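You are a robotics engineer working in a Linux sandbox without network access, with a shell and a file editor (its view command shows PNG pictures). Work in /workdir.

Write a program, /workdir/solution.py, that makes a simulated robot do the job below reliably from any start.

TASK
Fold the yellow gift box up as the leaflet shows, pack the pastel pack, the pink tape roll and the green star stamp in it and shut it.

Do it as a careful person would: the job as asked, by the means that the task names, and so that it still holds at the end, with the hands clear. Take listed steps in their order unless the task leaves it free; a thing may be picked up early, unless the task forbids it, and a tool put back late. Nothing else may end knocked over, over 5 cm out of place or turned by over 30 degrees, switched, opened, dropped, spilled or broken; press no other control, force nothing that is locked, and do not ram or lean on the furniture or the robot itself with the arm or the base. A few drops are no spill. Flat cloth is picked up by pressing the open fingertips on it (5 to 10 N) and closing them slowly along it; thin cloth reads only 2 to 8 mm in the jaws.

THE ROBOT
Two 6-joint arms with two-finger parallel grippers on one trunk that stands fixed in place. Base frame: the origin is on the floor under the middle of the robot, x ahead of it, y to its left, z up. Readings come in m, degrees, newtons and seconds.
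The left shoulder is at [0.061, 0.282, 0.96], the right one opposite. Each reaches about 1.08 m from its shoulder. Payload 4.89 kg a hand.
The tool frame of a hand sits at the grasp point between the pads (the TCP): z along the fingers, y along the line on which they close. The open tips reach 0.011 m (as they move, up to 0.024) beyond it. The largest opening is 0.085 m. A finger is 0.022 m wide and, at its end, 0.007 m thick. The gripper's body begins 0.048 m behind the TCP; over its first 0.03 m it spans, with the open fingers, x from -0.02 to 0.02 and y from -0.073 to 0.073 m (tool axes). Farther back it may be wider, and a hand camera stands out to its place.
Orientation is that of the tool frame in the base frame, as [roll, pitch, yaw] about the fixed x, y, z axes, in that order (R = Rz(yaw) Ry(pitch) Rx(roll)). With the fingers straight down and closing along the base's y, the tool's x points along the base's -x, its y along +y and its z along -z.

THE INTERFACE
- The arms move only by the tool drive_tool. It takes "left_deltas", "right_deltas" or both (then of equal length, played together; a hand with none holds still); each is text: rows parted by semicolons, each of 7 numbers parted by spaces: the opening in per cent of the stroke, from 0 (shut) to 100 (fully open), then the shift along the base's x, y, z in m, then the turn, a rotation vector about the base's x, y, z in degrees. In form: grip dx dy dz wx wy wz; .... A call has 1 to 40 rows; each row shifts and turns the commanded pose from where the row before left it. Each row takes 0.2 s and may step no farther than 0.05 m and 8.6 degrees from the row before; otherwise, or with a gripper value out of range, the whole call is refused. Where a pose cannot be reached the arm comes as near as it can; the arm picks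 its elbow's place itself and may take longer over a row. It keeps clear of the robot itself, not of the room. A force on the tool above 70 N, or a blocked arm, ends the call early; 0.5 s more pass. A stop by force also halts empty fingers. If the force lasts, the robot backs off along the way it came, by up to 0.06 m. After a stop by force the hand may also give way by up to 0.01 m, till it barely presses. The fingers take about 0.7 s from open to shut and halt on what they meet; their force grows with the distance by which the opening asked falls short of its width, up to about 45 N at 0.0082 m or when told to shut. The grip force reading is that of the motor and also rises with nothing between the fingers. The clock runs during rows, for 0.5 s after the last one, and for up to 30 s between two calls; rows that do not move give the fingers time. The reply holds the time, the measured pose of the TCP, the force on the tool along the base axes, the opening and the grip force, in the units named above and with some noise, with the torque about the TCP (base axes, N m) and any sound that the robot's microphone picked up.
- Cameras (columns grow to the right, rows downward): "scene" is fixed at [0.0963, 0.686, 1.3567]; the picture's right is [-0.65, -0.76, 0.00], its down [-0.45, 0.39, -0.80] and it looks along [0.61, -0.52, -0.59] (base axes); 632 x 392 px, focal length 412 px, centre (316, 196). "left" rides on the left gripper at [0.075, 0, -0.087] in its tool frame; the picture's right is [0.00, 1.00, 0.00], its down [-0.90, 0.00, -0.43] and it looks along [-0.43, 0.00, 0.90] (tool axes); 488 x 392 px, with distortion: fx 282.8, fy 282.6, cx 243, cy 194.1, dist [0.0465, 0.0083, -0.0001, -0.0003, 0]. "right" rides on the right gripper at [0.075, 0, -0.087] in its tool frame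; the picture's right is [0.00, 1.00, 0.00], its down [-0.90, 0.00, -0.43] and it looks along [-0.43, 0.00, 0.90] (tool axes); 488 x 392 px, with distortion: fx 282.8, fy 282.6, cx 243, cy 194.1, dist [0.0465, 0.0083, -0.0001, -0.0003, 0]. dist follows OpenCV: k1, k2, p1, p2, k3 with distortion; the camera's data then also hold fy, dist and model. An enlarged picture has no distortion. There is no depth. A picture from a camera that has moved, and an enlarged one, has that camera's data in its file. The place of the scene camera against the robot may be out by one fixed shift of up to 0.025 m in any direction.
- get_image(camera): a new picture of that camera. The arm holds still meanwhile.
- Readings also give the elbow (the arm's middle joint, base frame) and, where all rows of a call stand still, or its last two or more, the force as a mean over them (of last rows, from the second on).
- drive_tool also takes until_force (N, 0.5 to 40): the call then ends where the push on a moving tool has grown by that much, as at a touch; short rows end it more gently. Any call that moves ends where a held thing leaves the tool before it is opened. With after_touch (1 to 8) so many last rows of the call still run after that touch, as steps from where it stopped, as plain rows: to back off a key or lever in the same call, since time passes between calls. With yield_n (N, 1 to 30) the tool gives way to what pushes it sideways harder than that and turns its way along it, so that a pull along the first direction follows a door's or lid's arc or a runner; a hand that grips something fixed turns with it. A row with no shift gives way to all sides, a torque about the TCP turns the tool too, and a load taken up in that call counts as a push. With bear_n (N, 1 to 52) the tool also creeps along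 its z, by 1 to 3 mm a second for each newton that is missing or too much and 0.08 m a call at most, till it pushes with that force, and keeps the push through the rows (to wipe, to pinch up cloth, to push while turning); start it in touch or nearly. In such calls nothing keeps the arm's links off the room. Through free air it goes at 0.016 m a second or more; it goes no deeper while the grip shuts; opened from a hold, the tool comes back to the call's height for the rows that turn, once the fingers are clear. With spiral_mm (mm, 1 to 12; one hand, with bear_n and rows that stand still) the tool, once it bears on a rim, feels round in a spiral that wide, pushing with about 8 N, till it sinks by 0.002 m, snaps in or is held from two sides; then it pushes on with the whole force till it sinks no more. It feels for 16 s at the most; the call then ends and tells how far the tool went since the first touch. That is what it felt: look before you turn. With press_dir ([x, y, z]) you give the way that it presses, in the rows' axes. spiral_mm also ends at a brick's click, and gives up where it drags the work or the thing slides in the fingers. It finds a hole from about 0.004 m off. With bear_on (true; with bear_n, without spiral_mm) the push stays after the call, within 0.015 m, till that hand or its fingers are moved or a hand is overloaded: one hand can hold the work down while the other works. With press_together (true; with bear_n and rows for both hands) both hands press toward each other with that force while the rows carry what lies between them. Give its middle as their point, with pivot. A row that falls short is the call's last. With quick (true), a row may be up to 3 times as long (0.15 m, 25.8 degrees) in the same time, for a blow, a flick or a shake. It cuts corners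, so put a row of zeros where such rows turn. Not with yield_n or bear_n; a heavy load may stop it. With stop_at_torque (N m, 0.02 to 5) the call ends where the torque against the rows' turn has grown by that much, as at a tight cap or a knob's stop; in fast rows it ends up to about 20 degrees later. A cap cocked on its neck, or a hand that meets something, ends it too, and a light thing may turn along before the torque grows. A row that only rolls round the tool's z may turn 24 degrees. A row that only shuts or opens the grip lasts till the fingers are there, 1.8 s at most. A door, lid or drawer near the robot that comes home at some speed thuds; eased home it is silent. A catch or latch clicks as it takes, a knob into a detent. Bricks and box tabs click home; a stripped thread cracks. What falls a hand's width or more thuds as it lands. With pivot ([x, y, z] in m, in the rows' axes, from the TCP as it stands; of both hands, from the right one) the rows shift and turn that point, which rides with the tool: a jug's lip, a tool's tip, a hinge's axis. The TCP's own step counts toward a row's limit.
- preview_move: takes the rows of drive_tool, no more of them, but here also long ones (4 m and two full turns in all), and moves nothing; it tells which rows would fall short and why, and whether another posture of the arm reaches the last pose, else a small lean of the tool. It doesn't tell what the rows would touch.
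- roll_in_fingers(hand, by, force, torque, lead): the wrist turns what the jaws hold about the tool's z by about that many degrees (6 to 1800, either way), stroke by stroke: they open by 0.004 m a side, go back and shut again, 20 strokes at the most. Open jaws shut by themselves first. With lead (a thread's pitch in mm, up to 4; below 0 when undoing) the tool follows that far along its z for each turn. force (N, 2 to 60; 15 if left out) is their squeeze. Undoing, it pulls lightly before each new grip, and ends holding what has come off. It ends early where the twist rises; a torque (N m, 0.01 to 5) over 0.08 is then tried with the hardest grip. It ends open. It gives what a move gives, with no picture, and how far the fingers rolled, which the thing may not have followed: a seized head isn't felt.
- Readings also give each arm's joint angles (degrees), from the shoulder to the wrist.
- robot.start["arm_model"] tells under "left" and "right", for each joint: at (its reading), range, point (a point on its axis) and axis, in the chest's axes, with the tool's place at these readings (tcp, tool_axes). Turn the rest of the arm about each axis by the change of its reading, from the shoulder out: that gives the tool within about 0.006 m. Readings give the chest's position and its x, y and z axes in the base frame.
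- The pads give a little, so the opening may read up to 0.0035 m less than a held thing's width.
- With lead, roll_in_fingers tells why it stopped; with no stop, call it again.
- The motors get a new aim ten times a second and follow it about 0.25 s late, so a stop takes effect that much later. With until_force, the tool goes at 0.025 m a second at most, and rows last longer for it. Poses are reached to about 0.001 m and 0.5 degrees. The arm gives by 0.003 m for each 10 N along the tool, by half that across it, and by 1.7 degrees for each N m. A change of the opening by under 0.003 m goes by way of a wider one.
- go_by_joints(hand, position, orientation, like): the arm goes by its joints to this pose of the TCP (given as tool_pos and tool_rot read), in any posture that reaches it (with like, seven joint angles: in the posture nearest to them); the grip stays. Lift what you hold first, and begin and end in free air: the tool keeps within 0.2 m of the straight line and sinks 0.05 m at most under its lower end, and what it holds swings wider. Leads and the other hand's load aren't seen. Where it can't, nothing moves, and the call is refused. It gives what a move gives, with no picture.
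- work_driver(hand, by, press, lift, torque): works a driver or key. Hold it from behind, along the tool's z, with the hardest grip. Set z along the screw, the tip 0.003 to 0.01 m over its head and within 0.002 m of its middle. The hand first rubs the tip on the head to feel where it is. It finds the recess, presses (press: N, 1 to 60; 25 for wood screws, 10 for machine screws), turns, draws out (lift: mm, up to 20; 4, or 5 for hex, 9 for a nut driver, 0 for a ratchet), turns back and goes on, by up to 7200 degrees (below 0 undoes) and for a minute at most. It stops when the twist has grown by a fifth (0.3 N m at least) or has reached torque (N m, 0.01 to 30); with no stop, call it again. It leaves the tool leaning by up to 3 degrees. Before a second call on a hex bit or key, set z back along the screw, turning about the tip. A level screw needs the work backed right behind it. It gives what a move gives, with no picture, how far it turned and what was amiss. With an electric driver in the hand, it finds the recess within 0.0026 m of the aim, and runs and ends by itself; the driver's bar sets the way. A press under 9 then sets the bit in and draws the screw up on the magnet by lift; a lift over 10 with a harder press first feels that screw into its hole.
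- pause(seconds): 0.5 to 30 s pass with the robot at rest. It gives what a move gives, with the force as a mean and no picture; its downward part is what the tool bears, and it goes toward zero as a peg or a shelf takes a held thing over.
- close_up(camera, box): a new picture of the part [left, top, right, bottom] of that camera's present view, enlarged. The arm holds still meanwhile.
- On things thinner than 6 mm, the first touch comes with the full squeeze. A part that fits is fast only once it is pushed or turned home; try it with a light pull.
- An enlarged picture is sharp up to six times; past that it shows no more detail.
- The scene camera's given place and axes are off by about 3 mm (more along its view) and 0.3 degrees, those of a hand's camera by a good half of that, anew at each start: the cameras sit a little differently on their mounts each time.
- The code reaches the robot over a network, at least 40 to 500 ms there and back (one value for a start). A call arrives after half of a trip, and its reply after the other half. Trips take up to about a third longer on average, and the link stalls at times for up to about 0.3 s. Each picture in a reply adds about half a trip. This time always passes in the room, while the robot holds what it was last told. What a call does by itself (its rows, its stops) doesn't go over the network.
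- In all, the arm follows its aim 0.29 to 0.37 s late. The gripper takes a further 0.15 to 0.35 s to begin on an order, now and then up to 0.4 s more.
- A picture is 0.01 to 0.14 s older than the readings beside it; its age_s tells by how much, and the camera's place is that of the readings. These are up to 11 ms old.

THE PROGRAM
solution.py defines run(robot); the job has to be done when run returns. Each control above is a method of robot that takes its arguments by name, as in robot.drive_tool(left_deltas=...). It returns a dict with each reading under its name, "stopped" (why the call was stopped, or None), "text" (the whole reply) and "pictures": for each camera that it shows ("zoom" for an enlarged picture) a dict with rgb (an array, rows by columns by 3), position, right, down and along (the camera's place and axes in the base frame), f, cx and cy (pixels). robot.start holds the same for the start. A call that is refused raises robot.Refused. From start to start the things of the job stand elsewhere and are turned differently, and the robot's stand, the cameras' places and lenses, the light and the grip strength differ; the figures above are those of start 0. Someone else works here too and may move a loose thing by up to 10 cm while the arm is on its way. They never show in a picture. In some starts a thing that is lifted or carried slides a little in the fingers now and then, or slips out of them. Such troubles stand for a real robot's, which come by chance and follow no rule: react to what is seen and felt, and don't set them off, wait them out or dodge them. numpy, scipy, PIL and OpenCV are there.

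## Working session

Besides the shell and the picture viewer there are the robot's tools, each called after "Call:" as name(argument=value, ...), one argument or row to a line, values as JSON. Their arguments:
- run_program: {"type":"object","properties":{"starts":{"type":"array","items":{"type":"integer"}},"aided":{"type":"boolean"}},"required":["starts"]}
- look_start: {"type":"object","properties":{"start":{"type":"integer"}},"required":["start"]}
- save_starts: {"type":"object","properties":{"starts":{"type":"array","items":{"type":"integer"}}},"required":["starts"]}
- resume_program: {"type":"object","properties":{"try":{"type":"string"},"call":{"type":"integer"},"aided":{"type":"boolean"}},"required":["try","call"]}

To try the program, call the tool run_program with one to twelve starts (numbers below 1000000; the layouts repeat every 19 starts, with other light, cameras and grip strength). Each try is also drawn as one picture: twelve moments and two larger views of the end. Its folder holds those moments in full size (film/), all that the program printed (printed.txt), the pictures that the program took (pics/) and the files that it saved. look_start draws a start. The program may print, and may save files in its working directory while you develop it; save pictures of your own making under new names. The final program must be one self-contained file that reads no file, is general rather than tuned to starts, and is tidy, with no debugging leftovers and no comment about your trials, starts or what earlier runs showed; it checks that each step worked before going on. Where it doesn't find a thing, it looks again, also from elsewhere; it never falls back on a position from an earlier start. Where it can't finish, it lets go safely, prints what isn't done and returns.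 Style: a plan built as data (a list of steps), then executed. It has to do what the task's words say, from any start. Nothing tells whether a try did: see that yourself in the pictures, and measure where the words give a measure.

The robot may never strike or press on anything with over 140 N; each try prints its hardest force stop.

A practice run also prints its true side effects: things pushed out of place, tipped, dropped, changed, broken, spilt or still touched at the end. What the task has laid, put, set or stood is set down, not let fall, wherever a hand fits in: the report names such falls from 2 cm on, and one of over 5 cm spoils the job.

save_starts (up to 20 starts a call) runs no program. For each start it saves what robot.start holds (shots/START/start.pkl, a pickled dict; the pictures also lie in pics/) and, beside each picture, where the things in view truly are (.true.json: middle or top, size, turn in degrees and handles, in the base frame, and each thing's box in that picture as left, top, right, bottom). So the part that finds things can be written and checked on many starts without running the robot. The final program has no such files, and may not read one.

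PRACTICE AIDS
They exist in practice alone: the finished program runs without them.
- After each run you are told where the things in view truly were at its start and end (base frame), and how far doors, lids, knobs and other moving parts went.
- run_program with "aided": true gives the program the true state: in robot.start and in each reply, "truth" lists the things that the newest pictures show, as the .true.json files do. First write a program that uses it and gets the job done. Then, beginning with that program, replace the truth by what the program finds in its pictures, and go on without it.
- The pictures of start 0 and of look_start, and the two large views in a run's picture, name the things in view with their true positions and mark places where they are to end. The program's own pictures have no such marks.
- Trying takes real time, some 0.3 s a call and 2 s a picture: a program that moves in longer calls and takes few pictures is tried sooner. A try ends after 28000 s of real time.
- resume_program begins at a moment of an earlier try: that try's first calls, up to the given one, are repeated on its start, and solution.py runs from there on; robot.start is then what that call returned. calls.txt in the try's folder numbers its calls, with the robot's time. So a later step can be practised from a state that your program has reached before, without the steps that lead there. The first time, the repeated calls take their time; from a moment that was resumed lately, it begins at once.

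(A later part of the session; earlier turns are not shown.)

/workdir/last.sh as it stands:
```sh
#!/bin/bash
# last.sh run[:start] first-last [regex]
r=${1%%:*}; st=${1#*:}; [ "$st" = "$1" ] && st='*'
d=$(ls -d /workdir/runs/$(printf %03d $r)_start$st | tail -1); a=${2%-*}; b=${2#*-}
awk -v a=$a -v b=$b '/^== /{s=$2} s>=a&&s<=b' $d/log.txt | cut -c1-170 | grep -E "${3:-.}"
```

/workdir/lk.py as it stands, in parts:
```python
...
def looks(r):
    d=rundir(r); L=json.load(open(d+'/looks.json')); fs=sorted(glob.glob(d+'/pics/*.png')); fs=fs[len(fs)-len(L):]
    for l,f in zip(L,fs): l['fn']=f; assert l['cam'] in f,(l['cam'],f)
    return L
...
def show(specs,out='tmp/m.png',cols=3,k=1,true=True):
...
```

```bash
cd /workdir; ./last.sh 49:53 13-14 '^T' | cut -c1-110; ./last.sh 49:59 13-13 '^T' | cut -c1-110; for d in runs/04[679]*; do s=${d:5:3}:${d#*start}; echo -n "$s "; for st in 2 4; do ./last.sh $s $st-$st ' l\[-?16' | head -2 | sed -E 's/^ ?#[0-9]+ t[0-9]+ //; s/ w[0-9.]+//; s/l\[[^ ]* [^ ]* /z/' | tr '\n' ' ' | cut -c1-50 | tr '\n' ' '; echo -n '| '; done;  ./last.sh $s 9-9 ' r\[[^ ]* -21' | head -2 | sed -E 's/^ ?#[0-9]+ t[0-9]+ //; s/ w[0-9.]+//; s/r\[[^ ]* [^ ]* /z/' | tr '\n' ' '; ./last.sh $s 3-3 'cal' | awk '{print $9}'; done; python3 -c "
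from lk import *
L=[l['n'] for l in looks('49:70') if l['cam']=='right'][:2]
show([('49:70',L[0]),('49:70',L[1]),('49:62',21)],cols=3)
"
```

```text
T [-157.9 299.7 136.6] [-0.7 0.1 0.5] w50.0 nwg=64 bw=32 lf=-4 l=3 fwg=0
T [-87.3 260.5 109.5] [-3.9 -0 0.7] w50.0 nwg=120 lf=-4 l=2 bw=28 fwg=0
T [-86.6 260.8 109.2] [-0.8 -0.4 0.4] w50.7 nwg=121 lf=-2 l=2 bw=29 fwg=0
T [-146.4 221.3 172.9] [-0.2 -0.1 0.1] w50.7 nwg=96 bw=29 lf=-2 l=2 fwg=0
T [161.1 299.7 137.6] [-0.5 -0.4 -0.1] w50.2 fwg=64 bw=30 lf=-4 l=3 nwg=96
T [92.1 259.3 108.4] [3.7 -0.2 0] w50.2 fwg=120 lf=-4 l=2 bw=29 nwg=96
T [91.7 259.4 108.5] [1.3 0.1 0] w49.9 fwg=120 lf=-2 l=2 bw=30 nwg=96
T [149.5 218.8 173.6] [-0.2 0.3 0.8] w49.9 fwg=90 bw=30 lf=-2 l=2 nwg=96
T [-159.2 297.9 138.1] [0.1 -0.2 0.2] w49.9 nwg=65 bw=34 lf=-5 l=1
T [-89.2 259.3 109.1] [-3.2 0.7 0.3] w49.9 nwg=122 lf=-5 l=2 bw=30
T [-88.8 259.8 108.8] [-1.9 -0.2 0.2] w49.3 nwg=121 lf=-2 l=3 bw=30
T [-148.9 221.2 172.5] [-0.5 0 0.4] w49.3 nwg=90 bw=30 lf=-2 l=3
046:1 | | 046:12 | | 046:16 | | 046:17 | | 046:3 | | 046:7 | | 046:8 | | 046:9 | | 047:40 | | 047:42 | | 047:44 | | 047:48 | | 047:49 | | 047:51 | | 047:52 | | 047:53 | | 049:53 | | 049:54 | | 049:56 | | 049:57 | | 049:59 | | 049:62 | | 049:64 | | 049:70 | | ls: cannot access '/workdir/runs/038_start1': No such file or directory
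awk: fatal: cannot open file `/log.txt' for reading: No such file or directory
ls: cannot access '/workdir/runs/038_start1': No such file or directory
awk: fatal: cannot open file `/log.txt' for reading: No such file or directory
ls: cannot access '/workdir/runs/038_start1': No such file or directory
awk: fatal: cannot open file `/log.txt' for reading: No such file or directory
ls: cannot access '/workdir/runs/038_start1': No such file or directory
awk: fatal: cannot open file `/log.txt' for reading: No such file or directory
ls: cannot access '/workdir/runs/038_start12': No such file or directory
awk: fatal: cannot open file `/log.txt' for reading: No such file or directory
ls: cannot access '/workdir/runs/038_start12': No such file or directory
awk: fatal: cannot open file `/log.txt' for reading: No such file or directory
ls: cannot access '/workdir/runs/038_start12': No such file or directory
awk: fatal: cannot open file `/log.txt' for reading: No such file or directory
ls: cannot access '/workdir/runs/038_start12': No such file or directory
awk: fatal: cannot open file `/log.txt' for reading: No such file or directory
ls: cannot access '/workdir/runs/038_start16': No such file or directory
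awk: fatal: cannot open file `/log.txt' for reading: No such file or directory
ls: cannot access '/workdir/runs/038_start16': No such file or directory
awk: fatal: cannot open file `/log.txt' for reading: No such file or directory
ls: cannot access '/workdir/runs/038_start16': No such file or directory
awk: fatal: cannot open file `/log.txt' for reading: No such file or directory
ls: cannot access '/workdir/runs/038_start16': No such file or directory
awk: fatal: cannot open file `/log.txt' for reading: No such file or directory
ls: cannot access '/workdir/runs/038_start17': No such file or directory
awk: fatal: cannot open file `/log.txt' for reading: No such file or directory
ls: cannot access '/workdir/runs/038_start17': No such file or directory
awk: fatal: cannot open file `/log.txt' for reading: No such file or directory
ls: cannot access '/workdir/runs/038_start17': No such file or directory
awk: fatal: cannot open file `/log.txt' for reading: No such file or directory
ls: cannot access '/workdir/runs/038_start17': No such file or directory
awk: fatal: cannot open file `/log.txt' for reading: No such file or directory
ls: cannot access '/workdir/runs/038_start3': No such file or directory
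awk: fatal: cannot open file `/log.txt' for reading: No such file or directory
ls: cannot access '/workdir/runs/038_start3': No such file or directory
awk: fatal: cannot open file `/log.txt' for reading: No such file or directory
ls: cannot access '/workdir/runs/038_start3': No such file or directory
awk: fatal: cannot open file `/log.txt' for reading: No such file or directory
ls: cannot access '/workdir/runs/038_start3': No such file or directory
awk: fatal: cannot open file `/log.txt' for reading: No such file or directory
ls: cannot access '/workdir/runs/038_start7': No such file or directory
awk: fatal: cannot open file `/log.txt' for reading: No such file or directory
ls: cannot access '/workdir/runs/038_start7': No such file or directory
awk: fatal: cannot open file `/log.txt' for reading: No such file or directory
ls: cannot access '/workdir/runs/038_start7': No such file or directory
awk: fatal: cannot open file `/log.txt' for reading: No such file or directory
ls: cannot access '/workdir/runs/038_start7': No such file or directory
awk: fatal: cannot open file `/log.txt' for reading: No such file or directory
ls: cannot access '/workdir/runs/038_start8': No such file or directory
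awk: fatal: cannot open file `/log.txt' for reading: No such file or directory
ls: cannot access '/workdir/runs/038_start8': No such file or directory
awk: fatal: cannot open file `/log.txt' for reading: No such file or directory
ls: cannot access '/workdir/runs/038_start8': No such file or directory
awk: fatal: cannot open file `/log.txt' for reading: No such file or directory
ls: cannot access '/workdir/runs/038_start8': No such file or directory
awk: fatal: cannot open file `/log.txt' for reading: No such file or directory
ls: cannot access '/workdir/runs/038_start9': No such file or directory
awk: fatal: cannot open file `/log.txt' for reading: No such file or directory
ls: cannot access '/workdir/runs/038_start9': No such file or directory
awk: fatal: cannot open file `/log.txt' for reading: No such file or directory
ls: cannot access '/workdir/runs/038_start9': No such file or directory
awk: fatal: cannot open file `/log.txt' for reading: No such file or directory
ls: cannot access '/workdir/runs/038_start9': No such file or directory
awk: fatal: cannot open file `/log.txt' for reading: No such file or directory
ls: cannot access '/workdir/runs/039_start40': No such file or directory
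awk: fatal: cannot open file `/log.txt' for reading: No such file or directory
ls: cannot access '/workdir/runs/039_start40': No such file or directory
awk: fatal: cannot open file `/log.txt' for reading: No such file or directory
ls: cannot access '/workdir/runs/039_start40': No such file or directory
awk: fatal: cannot open file `/log.txt' for reading: No such file or directory
ls: cannot access '/workdir/runs/039_start40': No such file or directory
awk: fatal: cannot open file `/log.txt' for reading: No such file or directory
ls: cannot access '/workdir/runs/039_start42': No such file or directory
awk: fatal: cannot open file `/log.txt' for reading: No such file or directory
ls: cannot access '/workdir/runs/039_start42': No such file or directory
awk: fatal: cannot open file `/log.txt' for reading: No such file or directory
ls: cannot access '/workdir/runs/039_start42': No such file or directory
awk: fatal: cannot open file `/log.txt' for reading: No such file or directory
ls: cannot access '/workdir/runs/039_start42': No such file or directory
awk: fatal: cannot open file `/log.txt' for reading: No such file or directory
ls: cannot access '/workdir/runs/039_start44': No such file or directory
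awk: fatal: cannot open file `/log.txt' for reading: No such file or directory
ls: cannot access '/workdir/runs/039_start44': No such file or directory
awk: fatal: cannot open file `/log.txt' for reading: No such file or directory
ls: cannot access '/workdir/runs/039_start44': No such file or directory
awk: fatal: cannot open file `/log.txt' for reading: No such file or directory
ls: cannot access '/workdir/runs/039_start44': No such file or directory
awk: fatal: cannot open file `/log.txt' for reading: No such file or directory
ls: cannot access '/workdir/runs/039_start48': No such file or directory
awk: fatal: cannot open file `/log.txt' for reading: No such file or directory
ls: cannot access '/workdir/runs/039_start48': No such file or directory
awk: fatal: cannot open file `/log.txt' for reading: No such file or directory
ls: cannot access '/workdir/runs/039_start48': No such file or directory
awk: fatal: cannot open file `/log.txt' for reading: No such file or directory
ls: cannot access '/workdir/runs/039_start48': No such file or directory
awk: fatal: cannot open file `/log.txt' for reading: No such file or directory
ls: cannot access '/workdir/runs/039_start49': No such file or directory
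awk: fatal: cannot open file `/log.txt' for reading: No such file or directory
ls: cannot access '/workdir/runs/039_start49': No such file or directory
awk: fatal: cannot open file `/log.txt' for reading: No such file or directory
ls: cannot access '/workdir/runs/039_start49': No such file or directory
awk: fatal: cannot open file `/log.txt' for reading: No such file or directory
ls: cannot access '/workdir/runs/039_start49': No such file or directory
awk: fatal: cannot open file `/log.txt' for reading: No such file or directory
ls: cannot access '/workdir/runs/039_start51': No such file or directory
awk: fatal: cannot open file `/log.txt' for reading: No such file or directory
ls: cannot access '/workdir/runs/039_start51': No such file or directory
awk: fatal: cannot open file `/log.txt' for reading: No such file or directory
ls: cannot access '/workdir/runs/039_start51': No such file or directory
awk: fatal: cannot open file `/log.txt' for reading: No such file or directory
ls: cannot access '/workdir/runs/039_start51': No such file or directory
awk: fatal: cannot open file `/log.txt' for reading: No such file or directory
ls: cannot access '/workdir/runs/039_start52': No such file or directory
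awk: fatal: cannot open file `/log.txt' for reading: No such file or directory
ls: cannot access '/workdir/runs/039_start52': No such file or directory
awk: fatal: cannot open file `/log.txt' for reading: No such file or directory
ls: cannot access '/workdir/runs/039_start52': No such file or directory
awk: fatal: cannot open file `/log.txt' for reading: No such file or directory
ls: cannot access '/workdir/runs/039_start52': No such file or directory
awk: fatal: cannot open file `/log.txt' for reading: No such file or directory
ls: cannot access '/workdir/runs/039_start53': No such file or directory
awk: fatal: cannot open file `/log.txt' for reading: No such file or directory
ls: cannot access '/workdir/runs/039_start53': No such file or directory
awk: fatal: cannot open file `/log.txt' for reading: No such file or directory
ls: cannot access '/workdir/runs/039_start53': No such file or directory
awk: fatal: cannot open file `/log.txt' for reading: No such file or directory
ls: cannot access '/workdir/runs/039_start53': No such file or directory
awk: fatal: cannot open file `/log.txt' for reading: No such file or directory
./last.sh: line 4: printf: 049: invalid octal number
ls: cannot access '/workdir/runs/004_start53': No such file or directory
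awk: fatal: cannot open file `/log.txt' for reading: No such file or directory
./last.sh: line 4: printf: 049: invalid octal number
ls: cannot access '/workdir/runs/004_start53': No such file or directory
awk: fatal: cannot open file `/log.txt' for reading: No such file or directory
./last.sh: line 4: printf: 049: invalid octal number
ls: cannot access '/workdir/runs/004_start53': No such file or directory
awk: fatal: cannot open file `/log.txt' for reading: No such file or directory
./last.sh: line 4: printf: 049: invalid octal number
ls: cannot access '/workdir/runs/004_start53': No such file or directory
awk: fatal: cannot open file `/log.txt' for reading: No such file or directory
./last.sh: line 4: printf: 049: invalid octal number
ls: cannot access '/workdir/runs/004_start54': No such file or directory
awk: fatal: cannot open file `/log.txt' for reading: No such file or directory
./last.sh: line 4: printf: 049: invalid octal number
ls: cannot access '/workdir/runs/004_start54': No such file or directory
awk: fatal: cannot open file `/log.txt' for reading: No such file or directory
./last.sh: line 4: printf: 049: invalid octal number
ls: cannot access '/workdir/runs/004_start54': No such file or directory
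awk: fatal: cannot open file `/log.txt' for reading: No such file or directory
./last.sh: line 4: printf: 049: invalid octal number
ls: cannot access '/workdir/runs/004_start54': No such file or directory
awk: fatal: cannot open file `/log.txt' for reading: No such file or directory
./last.sh: line 4: printf: 049: invalid octal number
ls: cannot access '/workdir/runs/004_start56': No such file or directory
awk: fatal: cannot open file `/log.txt' for reading: No such file or directory
./last.sh: line 4: printf: 049: invalid octal number
ls: cannot access '/workdir/runs/004_start56': No such file or directory
awk: fatal: cannot open file `/log.txt' for reading: No such file or directory
./last.sh: line 4: printf: 049: invalid octal number
ls: cannot access '/workdir/runs/004_start56': No such file or directory
awk: fatal: cannot open file `/log.txt' for reading: No such file or directory
./last.sh: line 4: printf: 049: invalid octal number
ls: cannot access '/workdir/runs/004_start56': No such file or directory
awk: fatal: cannot open file `/log.txt' for reading: No such file or directory
./last.sh: line 4: printf: 049: invalid octal number
ls: cannot access '/workdir/runs/004_start57': No such file or directory
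awk: fatal: cannot open file `/log.txt' for reading: No such file or directory
./last.sh: line 4: printf: 049: invalid octal number
ls: cannot access '/workdir/runs/004_start57': No such file or directory
awk: fatal: cannot open file `/log.txt' for reading: No such file or directory
./last.sh: line 4: printf: 049: invalid octal number
ls: cannot access '/workdir/runs/004_start57': No such file or directory
awk: fatal: cannot open file `/log.txt' for reading: No such file or directory
./last.sh: line 4: printf: 049: invalid octal number
ls: cannot access '/workdir/runs/004_start57': No such file or directory
awk: fatal: cannot open file `/log.txt' for reading: No such file or directory
./last.sh: line 4: printf: 049: invalid octal number
ls: cannot access '/workdir/runs/004_start59': No such file or directory
awk: fatal: cannot open file `/log.txt' for reading: No such file or directory
./last.sh: line 4: printf: 049: invalid octal number
ls: cannot access '/workdir/runs/004_start59': No such file or directory
awk: fatal: cannot open file `/log.txt' for reading: No such file or directory
./last.sh: line 4: printf: 049: invalid octal number
ls: cannot access '/workdir/runs/004_start59': No such file or directory
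awk: fatal: cannot open file `/log.txt' for reading: No such file or directory
./last.sh: line 4: printf: 049: invalid octal number
ls: cannot access '/workdir/runs/004_start59': No such file or directory
awk: fatal: cannot open file `/log.txt' for reading: No such file or directory
./last.sh: line 4: printf: 049: invalid octal number
ls: cannot access '/workdir/runs/004_start62': No such file or directory
awk: fatal: cannot open file `/log.txt' for reading: No such file or directory
./last.sh: line 4: printf: 049: invalid octal number
ls: cannot access '/workdir/runs/004_start62': No such file or directory
awk: fatal: cannot open file `/log.txt' for reading: No such file or directory
./last.sh: line 4: printf: 049: invalid octal number
ls: cannot access '/workdir/runs/004_start62': No such file or directory
awk: fatal: cannot open file `/log.txt' for reading: No such file or directory
./last.sh: line 4: printf: 049: invalid octal number
ls: cannot access '/workdir/runs/004_start62': No such file or directory
awk: fatal: cannot open file `/log.txt' for reading: No such file or directory
./last.sh: line 4: printf: 049: invalid octal number
ls: cannot access '/workdir/runs/004_start64': No such file or directory
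awk: fatal: cannot open file `/log.txt' for reading: No such file or directory
./last.sh: line 4: printf: 049: invalid octal number
ls: cannot access '/workdir/runs/004_start64': No such file or directory
awk: fatal: cannot open file `/log.txt' for reading: No such file or directory
./last.sh: line 4: printf: 049: invalid octal number
ls: cannot access '/workdir/runs/004_start64': No such file or directory
awk: fatal: cannot open file `/log.txt' for reading: No such file or directory
./last.sh: line 4: printf: 049: invalid octal number
ls: cannot access '/workdir/runs/004_start64': No such file or directory
awk: fatal: cannot open file `/log.txt' for reading: No such file or directory
./last.sh: line 4: printf: 049: invalid octal number
ls: cannot access '/workdir/runs/004_start70': No such file or directory
awk: fatal: cannot open file `/log.txt' for reading: No such file or directory
./last.sh: line 4: printf: 049: invalid octal number
ls: cannot access '/workdir/runs/004_start70': No such file or directory
awk: fatal: cannot open file `/log.txt' for reading: No such file or directory
./last.sh: line 4: printf: 049: invalid octal number
ls: cannot access '/workdir/runs/004_start70': No such file or directory
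awk: fatal: cannot open file `/log.txt' for reading: No such file or directory
./last.sh: line 4: printf: 049: invalid octal number
ls: cannot access '/workdir/runs/004_start70': No such file or directory
awk: fatal: cannot open file `/log.txt' for reading: No such file or directory
```

View /workdir/tmp/m.png

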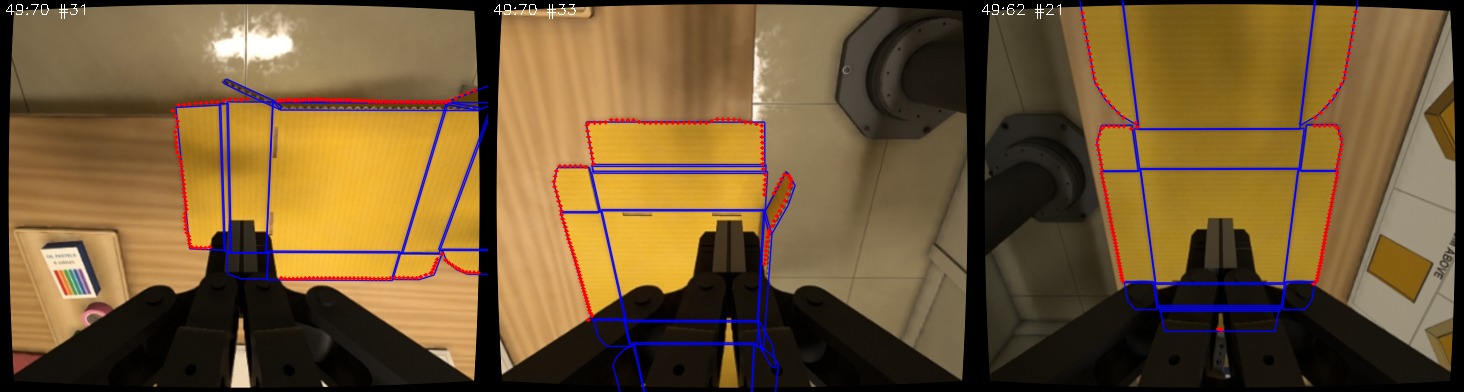

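```bash
cd /workdir && wc -l src/*.py && cat src/a_core.py
```

```text
  197 src/a_core.py
  284 src/b_vision.py
  145 src/c_job.py
  322 src/d_fold.py
  165 src/e_pack.py
   69 src/f_plan.py
 1182 total
"""Fold a roll-end gift box from its flat blank, pack three things in it and shut it.

Lengths are in mm and angles in degrees, except at the robot's interface.
The box frame lies on the table under the middle of the base panel: u runs
across the box (away from the robot), v from the front wall to the lid, z up.
"""
import re
from collections import Counter, namedtuple
from contextlib import suppress
from itertools import product

import cv2
import numpy as np
from scipy.spatial.transform import Rotation

HANDS = ("left", "right")


class Trouble(Exception):
    """A step did not have the effect that it should have."""


def require(condition, trouble):
    if not condition:
        raise Trouble(trouble)


# ---------------------------------------------------------------- geometry

def vec(*parts):
    return np.array(parts, float)


U, V, UP = vec(1, 0, 0), vec(0, 1, 0), vec(0, 0, 1)


def unit(a):
    return np.asarray(a, float) / np.linalg.norm(a)


def sin(deg):
    return np.sin(np.radians(deg))


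def cos(deg):
    return np.cos(np.radians(deg))


def turn(axis, deg):
    return Rotation.from_rotvec(unit(axis) * np.radians(deg)).as_matrix()


def rotvec(matrix):
    return np.degrees(Rotation.from_matrix(matrix).as_rotvec())


def aim(fingers, camera_side):
    """Tool axes with z along `fingers` and x as near to `camera_side` as can be."""
    z = unit(fingers)
    x = unit(camera_side - z * (camera_side @ z))
    return np.column_stack([x, np.cross(z, x), z])


def leaning(toward, deg):
    """Direction of the fingers when the wrist leans by `deg` toward a level direction."""
    return -UP * cos(deg) - unit(toward) * sin(deg)


def sweep(start, end, step):
    """Values from just after `start` up to `end`, at most `step` apart."""
    return np.linspace(start, end, max(1, int(np.ceil(abs(end - start) / step))) + 1)[1:]


# ---------------------------------------------------------------- the hands

SHOULDERS = {"left": vec(60, 420, 0), "right": vec(60, -420, 0)}
STROKE = 85.0
PAD_HALF_WIDTH, PAD_THICK, FINGER_THICK = 11.0, 6.5, 13.0

# A pose of the TCP, the opening there (None: as it is) and the longest row on the way to it.
Way = namedtuple("Way", "pos rot gap step", defaults=(None, 45.0))


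def tip_depth(gap):
    """How far the fingertips reach beyond the TCP at this opening."""
    return 24 + 57 * (np.sqrt(1 - (gap / 114 - 0.103) ** 2) - 0.9947)


class Frame:
    """A level frame on the table."""

    def __init__(self, origin, yaw):
        self.origin, self.yaw = np.array(origin, float), float(yaw)
        self.axes = turn(UP, yaw)

    def to_base(self, point):
        return self.origin + np.asarray(point, float) @ self.axes.T

    def from_base(self, point):
        return (point - self.origin) @ self.axes

    def way(self, point, rot, gap=0.0, spot=(0, 0), step=45.0):
        """The waypoint that puts a spot (tool x, y) of the fingertips' end on a point of this frame."""
        rot = self.axes @ rot
        return Way(self.to_base(point) - rot @ vec(*spot, tip_depth(gap)), rot, gap, step)


class Arms:
    """Turns waypoints into the rows of drive_tool and keeps track of the commanded poses."""

    def __init__(self, robot):
        self.robot, self.reading, self.clicks = robot, robot.start, 0
        self.command = {hand: Way(*self.pose(hand), self.opening(hand)) for hand in HANDS}

    def pose(self, hand):
        return (1000 * vec(*self.reading[hand + "_tool_pos"]),
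                Rotation.from_euler("xyz", self.reading[hand + "_tool_rot"], degrees=True).as_matrix())

    def opening(self, hand):
        return float(np.clip(1000 * self.reading[hand + "_gripper_width"], 0, STROKE))

    def force(self, hand):
        return vec(*self.reading[hand + "_contact_force"])

    def tip(self, hand, spot=(0, 0)):
        pos, rot = self.pose(hand)
        return pos + rot @ vec(*spot, tip_depth(self.opening(hand)))

    def shifted(self, hand, by=(0, 0, 0), gap=None, step=45.0):
        """The commanded pose, shifted along the base's axes."""
        return Way(self.command[hand].pos + by, self.command[hand].rot, gap, step)

    def settle(self, hands):
        """Take the poses that these hands have as the commanded ones."""
        self.command.update({hand: Way(*self.pose(hand), self.command[hand].gap) for hand in hands})

    def _round_the_near_side(self, hand, ways):
        """The wrist cannot turn its camera away from the shoulder, so a wide turn may have to go the long way round."""
        for last, way in zip([self.command[hand], *ways], ways):
            twist, home = rotvec(way.rot @ last.rot.T), (SHOULDERS[hand] - way.pos) * (1, 1, 0)
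            if np.linalg.norm(twist) > 120:
                halfway = turn(twist, np.linalg.norm(twist) / 2) @ last.rot
                if halfway[:, 0] @ home < 0:
                    yield way._replace(pos=(last.pos + way.pos) / 2, rot=halfway @ turn(UP, 180))
            yield way

    def _poses(self, hand, ways):
        last, poses, pace = self.command[hand], [], 0
        for way in self._round_the_near_side(hand, ways):
            gap = last.gap if way.gap is None else way.gap
            shift, twist = way.pos - last.pos, rotvec(way.rot @ last.rot.T)
            roll = np.linalg.norm(np.cross(twist, last.rot[:, 2])) < 1e-3 and np.linalg.norm(shift) < 1e-3
            count = max(1, int(np.ceil(max(np.linalg.norm(shift) / way.step,
                                           np.linalg.norm(twist) / (22 if roll else 8.3)))))
            if pace > 14 and way.step < 12:  # The arm lags, so it has to catch up before a gentle move.
                poses += [last] * 3
            pace = np.linalg.norm(shift) / count
            for part in np.arange(1, count + 1) / count:
                rot = Rotation.from_rotvec(np.radians(twist * part)).as_matrix() @ last.rot
                poses.append(Way(last.pos + shift * part, rot, gap))
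            last = poses[-1]
        return poses

    def _rows(self, hand, poses):
        chain = [self.command[hand], *poses]
        self.command[hand] = chain[-1]
        return "; ".join("%.1f %.5f %.5f %.5f %.3f %.3f %.3f"
                         % (100 * b.gap / STROKE, *(b.pos - a.pos) / 1000, *rotvec(b.rot @ a.rot.T))
                         for a, b in zip(chain, chain[1:]))

    def move(self, ways, carrying=False, **options):
        """Play the waypoints of one or both hands; tells whether a touch or a lost load ended the move."""
        poses = {hand: self._poses(hand, hand_ways) for hand, hand_ways in ways.items() if hand_ways}
        if not poses:
            return False
        done = min(40, max(map(len, poses.values())))
        rows = {hand + "_deltas": self._rows(hand, (path + path[-1:] * done)[:done]) for hand, path in poses.items()}
        self.reading = self.robot.drive_tool(**rows, **options)
        text, stopped = self.reading["text"], self.reading["stopped"]
        self.clicks += "".join(re.findall(r"heard:.*", text)).count("click")
        short, row = re.search(r"short by ([\d.]+) m and ([\d.]+) degrees", text), re.search(r"row (\d+)", text)
        if stopped:
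            # A stop makes the measured poses the commanded ones, so a hand that held the box has to press again.
            meant = dict(self.command)
            self.settle(HANDS)
            lost = "left the tool" in stopped
            require(lost or "until_force" in options, stopped)
            self.move({hand: [meant[hand]._replace(step=6)] * 2 for hand in HANDS if hand not in poses
                       and np.linalg.norm(meant[hand].pos - self.command[hand].pos) > 2})
            if carrying or not lost:
                return True
            done = max(1, int(row.group(1)) - 1) if row else done
        elif short:
            self.settle(poses)
            require(float(short.group(1)) < 0.005 and float(short.group(2)) < 7, "a hand fell short of its pose")
            done = int(row.group(1))
        return self.move({hand: path[done:] for hand, path in poses.items()}, carrying, **options)
```

```bash
cd /workdir && cat src/c_job.py src/f_plan.py && cat b.py
```

```text
# ---------------------------------------------------------------- the state of the job, looking and holding

OTHER = {"left": "right", "right": "left"}
UPRIGHT = aim(-UP, -U)
CLEAR = 110
GIVE = vec(0.3, 0.3, 0.48)  # mm that the arm gives for each newton
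TIP_CORNERS = [vec(a * x, b * y, -back) for a in (-1, 1) for b in (-1, 1) for x, y, back in (
    (PAD_HALF_WIDTH, PAD_THICK, 0), (PAD_HALF_WIDTH, PAD_THICK, 24), (8, FINGER_THICK, 7), (8, FINGER_THICK, 24))]

# Places of the fingertips over the box from which a hand's camera sees it, each with the camera's side of the hand.
VIEWS = {"left": [((0, 150, 230), V), ((-40, 170, 240), -U), ((0, 190, 240), -V)],
         "right": [((-70, -130, 220), -U), ((-60, -190, 200), -V)]}
# Views of the left camera that leave the right hand room over the box.
ASIDE = [((-40, 300, 280), V), ((-60, 320, 280), -V)]

# Where and how shut fingers press the card to the table. `toward` is the way that the wrist leans (None: homeward).
Hold = namedtuple("Hold", "hand point toward lean", defaults=(None, 30))


class Job:
    """What is known of the box and the things, and the moves that many steps share."""

    def __init__(self, robot):
        self.robot, self.arms = robot, Arms(robot)
        self.box, self.first_place = None, None
        self.angles = dict.fromkeys(PANELS, 0.0)
        self.mounts = {hand: np.zeros(6) for hand in HANDS}
        self.holding = {}
        self.things = {}

    def move(self, options=None, **ways):
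        for hand in ways:
            self.holding.pop(hand, None)
        return self.arms.move(ways, **(options or {}))

    def headroom(self):
        """A height at which the fingertips pass over the box."""
        return CLEAR + max(0, folded(self.angles)["tuck flap"][:, 2].max() - 60)

    def rise(self, hand, height=CLEAR):
        """The waypoint straight above the hand with its tips at least this high."""
        command = self.arms.command[hand]
        low = self.box.from_base(command.pos + command.rot[:, 2] * tip_depth(command.gap))[2]
        return self.arms.shifted(hand, UP * max(0, height - low))

    def homeward(self, hand, point):
        """The level direction from a point of the box to this arm's shoulder, in the box frame."""
        way = self.box.from_base(SHOULDERS[hand]) - vec(*point[:2], 0)
        return unit(vec(*way[:2], 0))

    def felt(self, hand):
        return self.arms.force(hand) @ self.box.axes

    def against(self, point, outside, rot, step=45):
        """The waypoint at which the shut fingers, with their end over `point`, touch a panel's outer face."""
        reach = max(-(rot @ corner) @ outside for corner in TIP_CORNERS)
        return self.box.way(point + outside * (AXIS + reach), rot, step=step)

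    def picture(self, hand):
        return Picture(self.robot.get_image(camera=hand)["pictures"][hand], self.mounts[hand])

    def go_to_view(self, hand, point, camera_side):
        way = self.box.way(point, aim(-UP, camera_side))
        if np.linalg.norm(way.pos - self.arms.command[hand].pos) > 15:
            self.move(**{hand: [self.rise(hand, self.headroom())] + [way] * 3})

    def look(self, hand="left", creases=(), views=None):
        """Find the box again, and read the angles of some creases."""
        loose, merit = {name: 3 for name, angle in self.angles.items() if angle}, lambda fit: fit.matched * fit.share ** 2
        for view in views or VIEWS[hand]:
            self.go_to_view(hand, *view)
            picture = self.picture(hand)
            fit = fit_box([picture], self.box, self.angles, loose)
            if fit.share < 0.85:
                shapes = [self.angles] + [read_creases(picture, self.box, self.angles, creases)] * bool(creases)
                anew = max((fit_box([picture], guess, angles, loose) for angles in shapes
                            for guess in (self.box, search_box(picture, angles, self.box))), key=merit)
                fit = anew if merit(anew) > 1.25 * merit(fit) else fit
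            if fit.share > 0.65 and fit.matched > 70:
                self.box = fit.frame
                read = read_creases(picture, fit.frame, {**fit.angles, **{name: self.angles[name] for name in creases}}, creases)
                self.angles.update({name: read[name] for name in creases})
                return
        raise Trouble("the box is not to be seen")

    def calibrate(self, hand, views, doubt):
        """Find how a camera sits on its hand, from views of the box at rest. `doubt` is that of the box's place."""
        pictures = []
        for view in views:
            self.go_to_view(hand, *view)
            pictures.append(self.picture(hand))
        fit = fit_box(pictures, self.box, self.angles, mount=np.zeros(6), doubt=(doubt, doubt, 0.01, doubt / 3))
        require(fit.share > 0.7, "the views of the box do not agree")
        self.box, self.mounts[hand] = fit.frame, fit.mount

    def firm(self, hand, force):
        """Make the table push on the holding hand with this force."""
        for _ in range(3):
            missing = force - self.felt(hand)
            if np.linalg.norm(missing) < 5:
                break
            self.arms.move({hand: [self.arms.shifted(hand, self.box.axes @ (-missing * GIVE), step=6)] * 3})

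    def hold(self, hold, force, push=0 * U):
        """Have the box held down, braced against a coming push; the other hand's camera sees that it is still in place."""
        hand, other = hold.hand, OTHER[hold.hand]
        while self.holding.get(hand) is not hold:
            self.go_to_view(other, *VIEWS[other][0])
            home = self.homeward(hand, hold.point)
            toward = home if hold.toward is None else unit(hold.toward)
            rot = aim(leaning(toward, hold.lean), np.cross(UP, toward))
            spot, aimed_at = (0, -PAD_THICK * np.sign(rot[2, 1])), self.box
            at = lambda z, step=45, aside=0: aimed_at.way(vec(*hold.point, z) + aside, rot, spot=spot, step=step)
            self.move(**{hand: [self.rise(hand), at(CLEAR)]})
            self.look(other)
            if apart(self.box, aimed_at) > 12:
                continue
            aside = home * 0.085 * force - push * GIVE
            self.move(**{hand: [at(14), at(0, 5)] + [at(CARD - force * GIVE[2], 6, aside)] * 3})
            require(self.felt(hand)[2] > force / 3, "the holding hand did not meet the card")
            self.holding[hand] = hold
            if self.first_place is None:
                self.box = Frame((*self.box.origin[:2], self.arms.tip(hand, spot)[2]), self.box.yaw)
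        self.firm(hand, UP * force + push)

    def let_go(self):
        """Open what pinches, and draw both hands back along their fingers and up."""
        for hand in HANDS:
            pinching = self.arms.opening(hand) > self.arms.command[hand].gap + 1.5
            gap = min(STROKE, self.arms.opening(hand) + 16) if pinching else None
            try:
                self.move(**{hand: [self.arms.shifted(hand, gap=gap)] * 4})
                self.move(**{hand: [self.arms.shifted(hand, -60 * self.arms.command[hand].rot[:, 2], step=15)]})
                if self.box:
                    self.move(**{hand: [self.rise(hand, self.headroom())._replace(step=25)] * 4})
                self.arms.settle([hand])
            except (Trouble, self.robot.Refused) as trouble:
                print(f"The {hand} hand could not draw back all the way: {trouble}")


def apart(one, other):
    """How far the corners of the base panel lie apart in two frames, at the most."""
    return np.linalg.norm((one.origin - other.origin)[:2]) + 140 * abs(sin(one.yaw - other.yaw))


# ---------------------------------------------------------------- the plan

# `creases` gives the angles that a step should leave, each as (least, expected, most); `camera` checks them.
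# After a trouble the work is taken up again `back` steps earlier.
Step = namedtuple("Step", "name action arguments creases camera back", defaults=((), {}, "left", 0))
UP_STRAIGHT, TURNED_IN = (80, 89, 104), (60, 90, 125)
TRIES = 5

PLAN = [
    Step("find the blank", find_blank),
    Step("measure the blank", measure_blank),
    Step("raise the near side", raise_side, (-1,), {"near side": UP_STRAIGHT}),
    Step("draw the box near", draw_near),
    Step("raise the far side", raise_side, (1,), {"far side": UP_STRAIGHT}),
    Step("fold the far back ear in", fold_ear, (1, 1), {"far back ear": TURNED_IN}),
    Step("fold the near back ear in", fold_ear, (-1, 1), {"near back ear": TURNED_IN}),
    Step("fold the far front ear in", fold_ear, (1, -1), {"far front ear": TURNED_IN}),
    Step("fold the near front ear in", fold_ear, (-1, -1), {"near front ear": TURNED_IN}, "right"),
    Step("raise the front wall", raise_front, (), {"front wall": (35, 50, 100), "wall top": (30, 54, 100)}, "right"),
    Step("roll the inner wall over", roll_inner_wall, (),
         {"front wall": UP_STRAIGHT, "wall top": TURNED_IN, "inner wall": TURNED_IN}, "right", back=1),
    Step("turn the box", turn_box),
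    Step("raise the back wall and the lid", raise_back, (), {"back wall": (22, 32, 44), "lid": (-6, 4, 14)}),
    Step("fold the near wing in", fold_wing, (-1,), {"near wing": (88, 94, 115)}),
    Step("fold the far wing in", fold_wing, (1,), {"far wing": (88, 94, 115)}),
    Step("fold the tuck flap in", fold_tuck_flap, (), {"tuck flap": (60, 78, 100)}),
    Step("pack the pastel pack", pack, (PACK, (10, 44))),
    Step("pack the pink tape roll", pack, (TAPE, (-42, -24))),
    Step("pack the green star stamp", pack, (STAMP, (14, -24))),
    Step("shut the lid", shut_lid, (), {"back wall": (80, 88, 100), "lid": (82, 92, 100)}),
]


def read_outcome(job, step):
    if step.creases:
        job.angles.update({name: expected for name, (_, expected, _) in step.creases.items()})
        job.look(step.camera, step.creases)


def carry_out(job, step):
    """Do a step and see that it has left its creases as it should; tells whether it has."""
    try:
        step.action(job, *step.arguments)
        read_outcome(job, step)
        for name, (least, _, most) in step.creases.items():
            require(least <= job.angles[name] <= most, f"the {name} stands at {job.angles[name]:.0f} degrees")
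        return True
    except (Trouble, job.robot.Refused) as trouble:
        print(f"Trouble in '{step.name}': {trouble}")
    job.let_go()
    with suppress(Trouble, job.robot.Refused):
        read_outcome(job, step)
    return False


def run(robot):
    job, number, troubles = Job(robot), 0, Counter()
    while number < len(PLAN):
        if carry_out(job, PLAN[number]):
            number += 1
            continue
        troubles[number] += 1
        if troubles[number] == TRIES:
            print("Not done:", "; ".join(step.name for step in PLAN[number:]))
            return
        number -= PLAN[number].back
    print("The box is folded, packed and shut.")
"""b.py first-last [run_no] [extra.py] [once] -> solution.py (dev);  b.py final -> clean solution.py"""
import sys,glob,json,py_compile
src=''.join(open(f).read() for f in sorted(glob.glob('src/*.py')))
if sys.argv[1]!='final':
    src+=open('dev.py').read(); a,b=map(int,sys.argv[1].split('-')); st,n0=None,0
    for x in sys.argv[2:]:
        if x.endswith('.py'): src+='\n'+open(x).read()
        elif x!='once':
            d=glob.glob('runs/%03d_*%s'%(int(x.split(':')[0]),'start'+x.split(':')[1] if ':' in x else ''))[0]; st=json.load(open(d+'/states.json'))[str(a)]; n0=st['n']; print('resume',d[5:],n0)
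    src+=f'\ndef run(robot): devrun(robot,{a},{b},{st},{n0},{"once" not in sys.argv})\n'
open('solution.py','w').write(src); py_compile.compile('solution.py',doraise=True)
```

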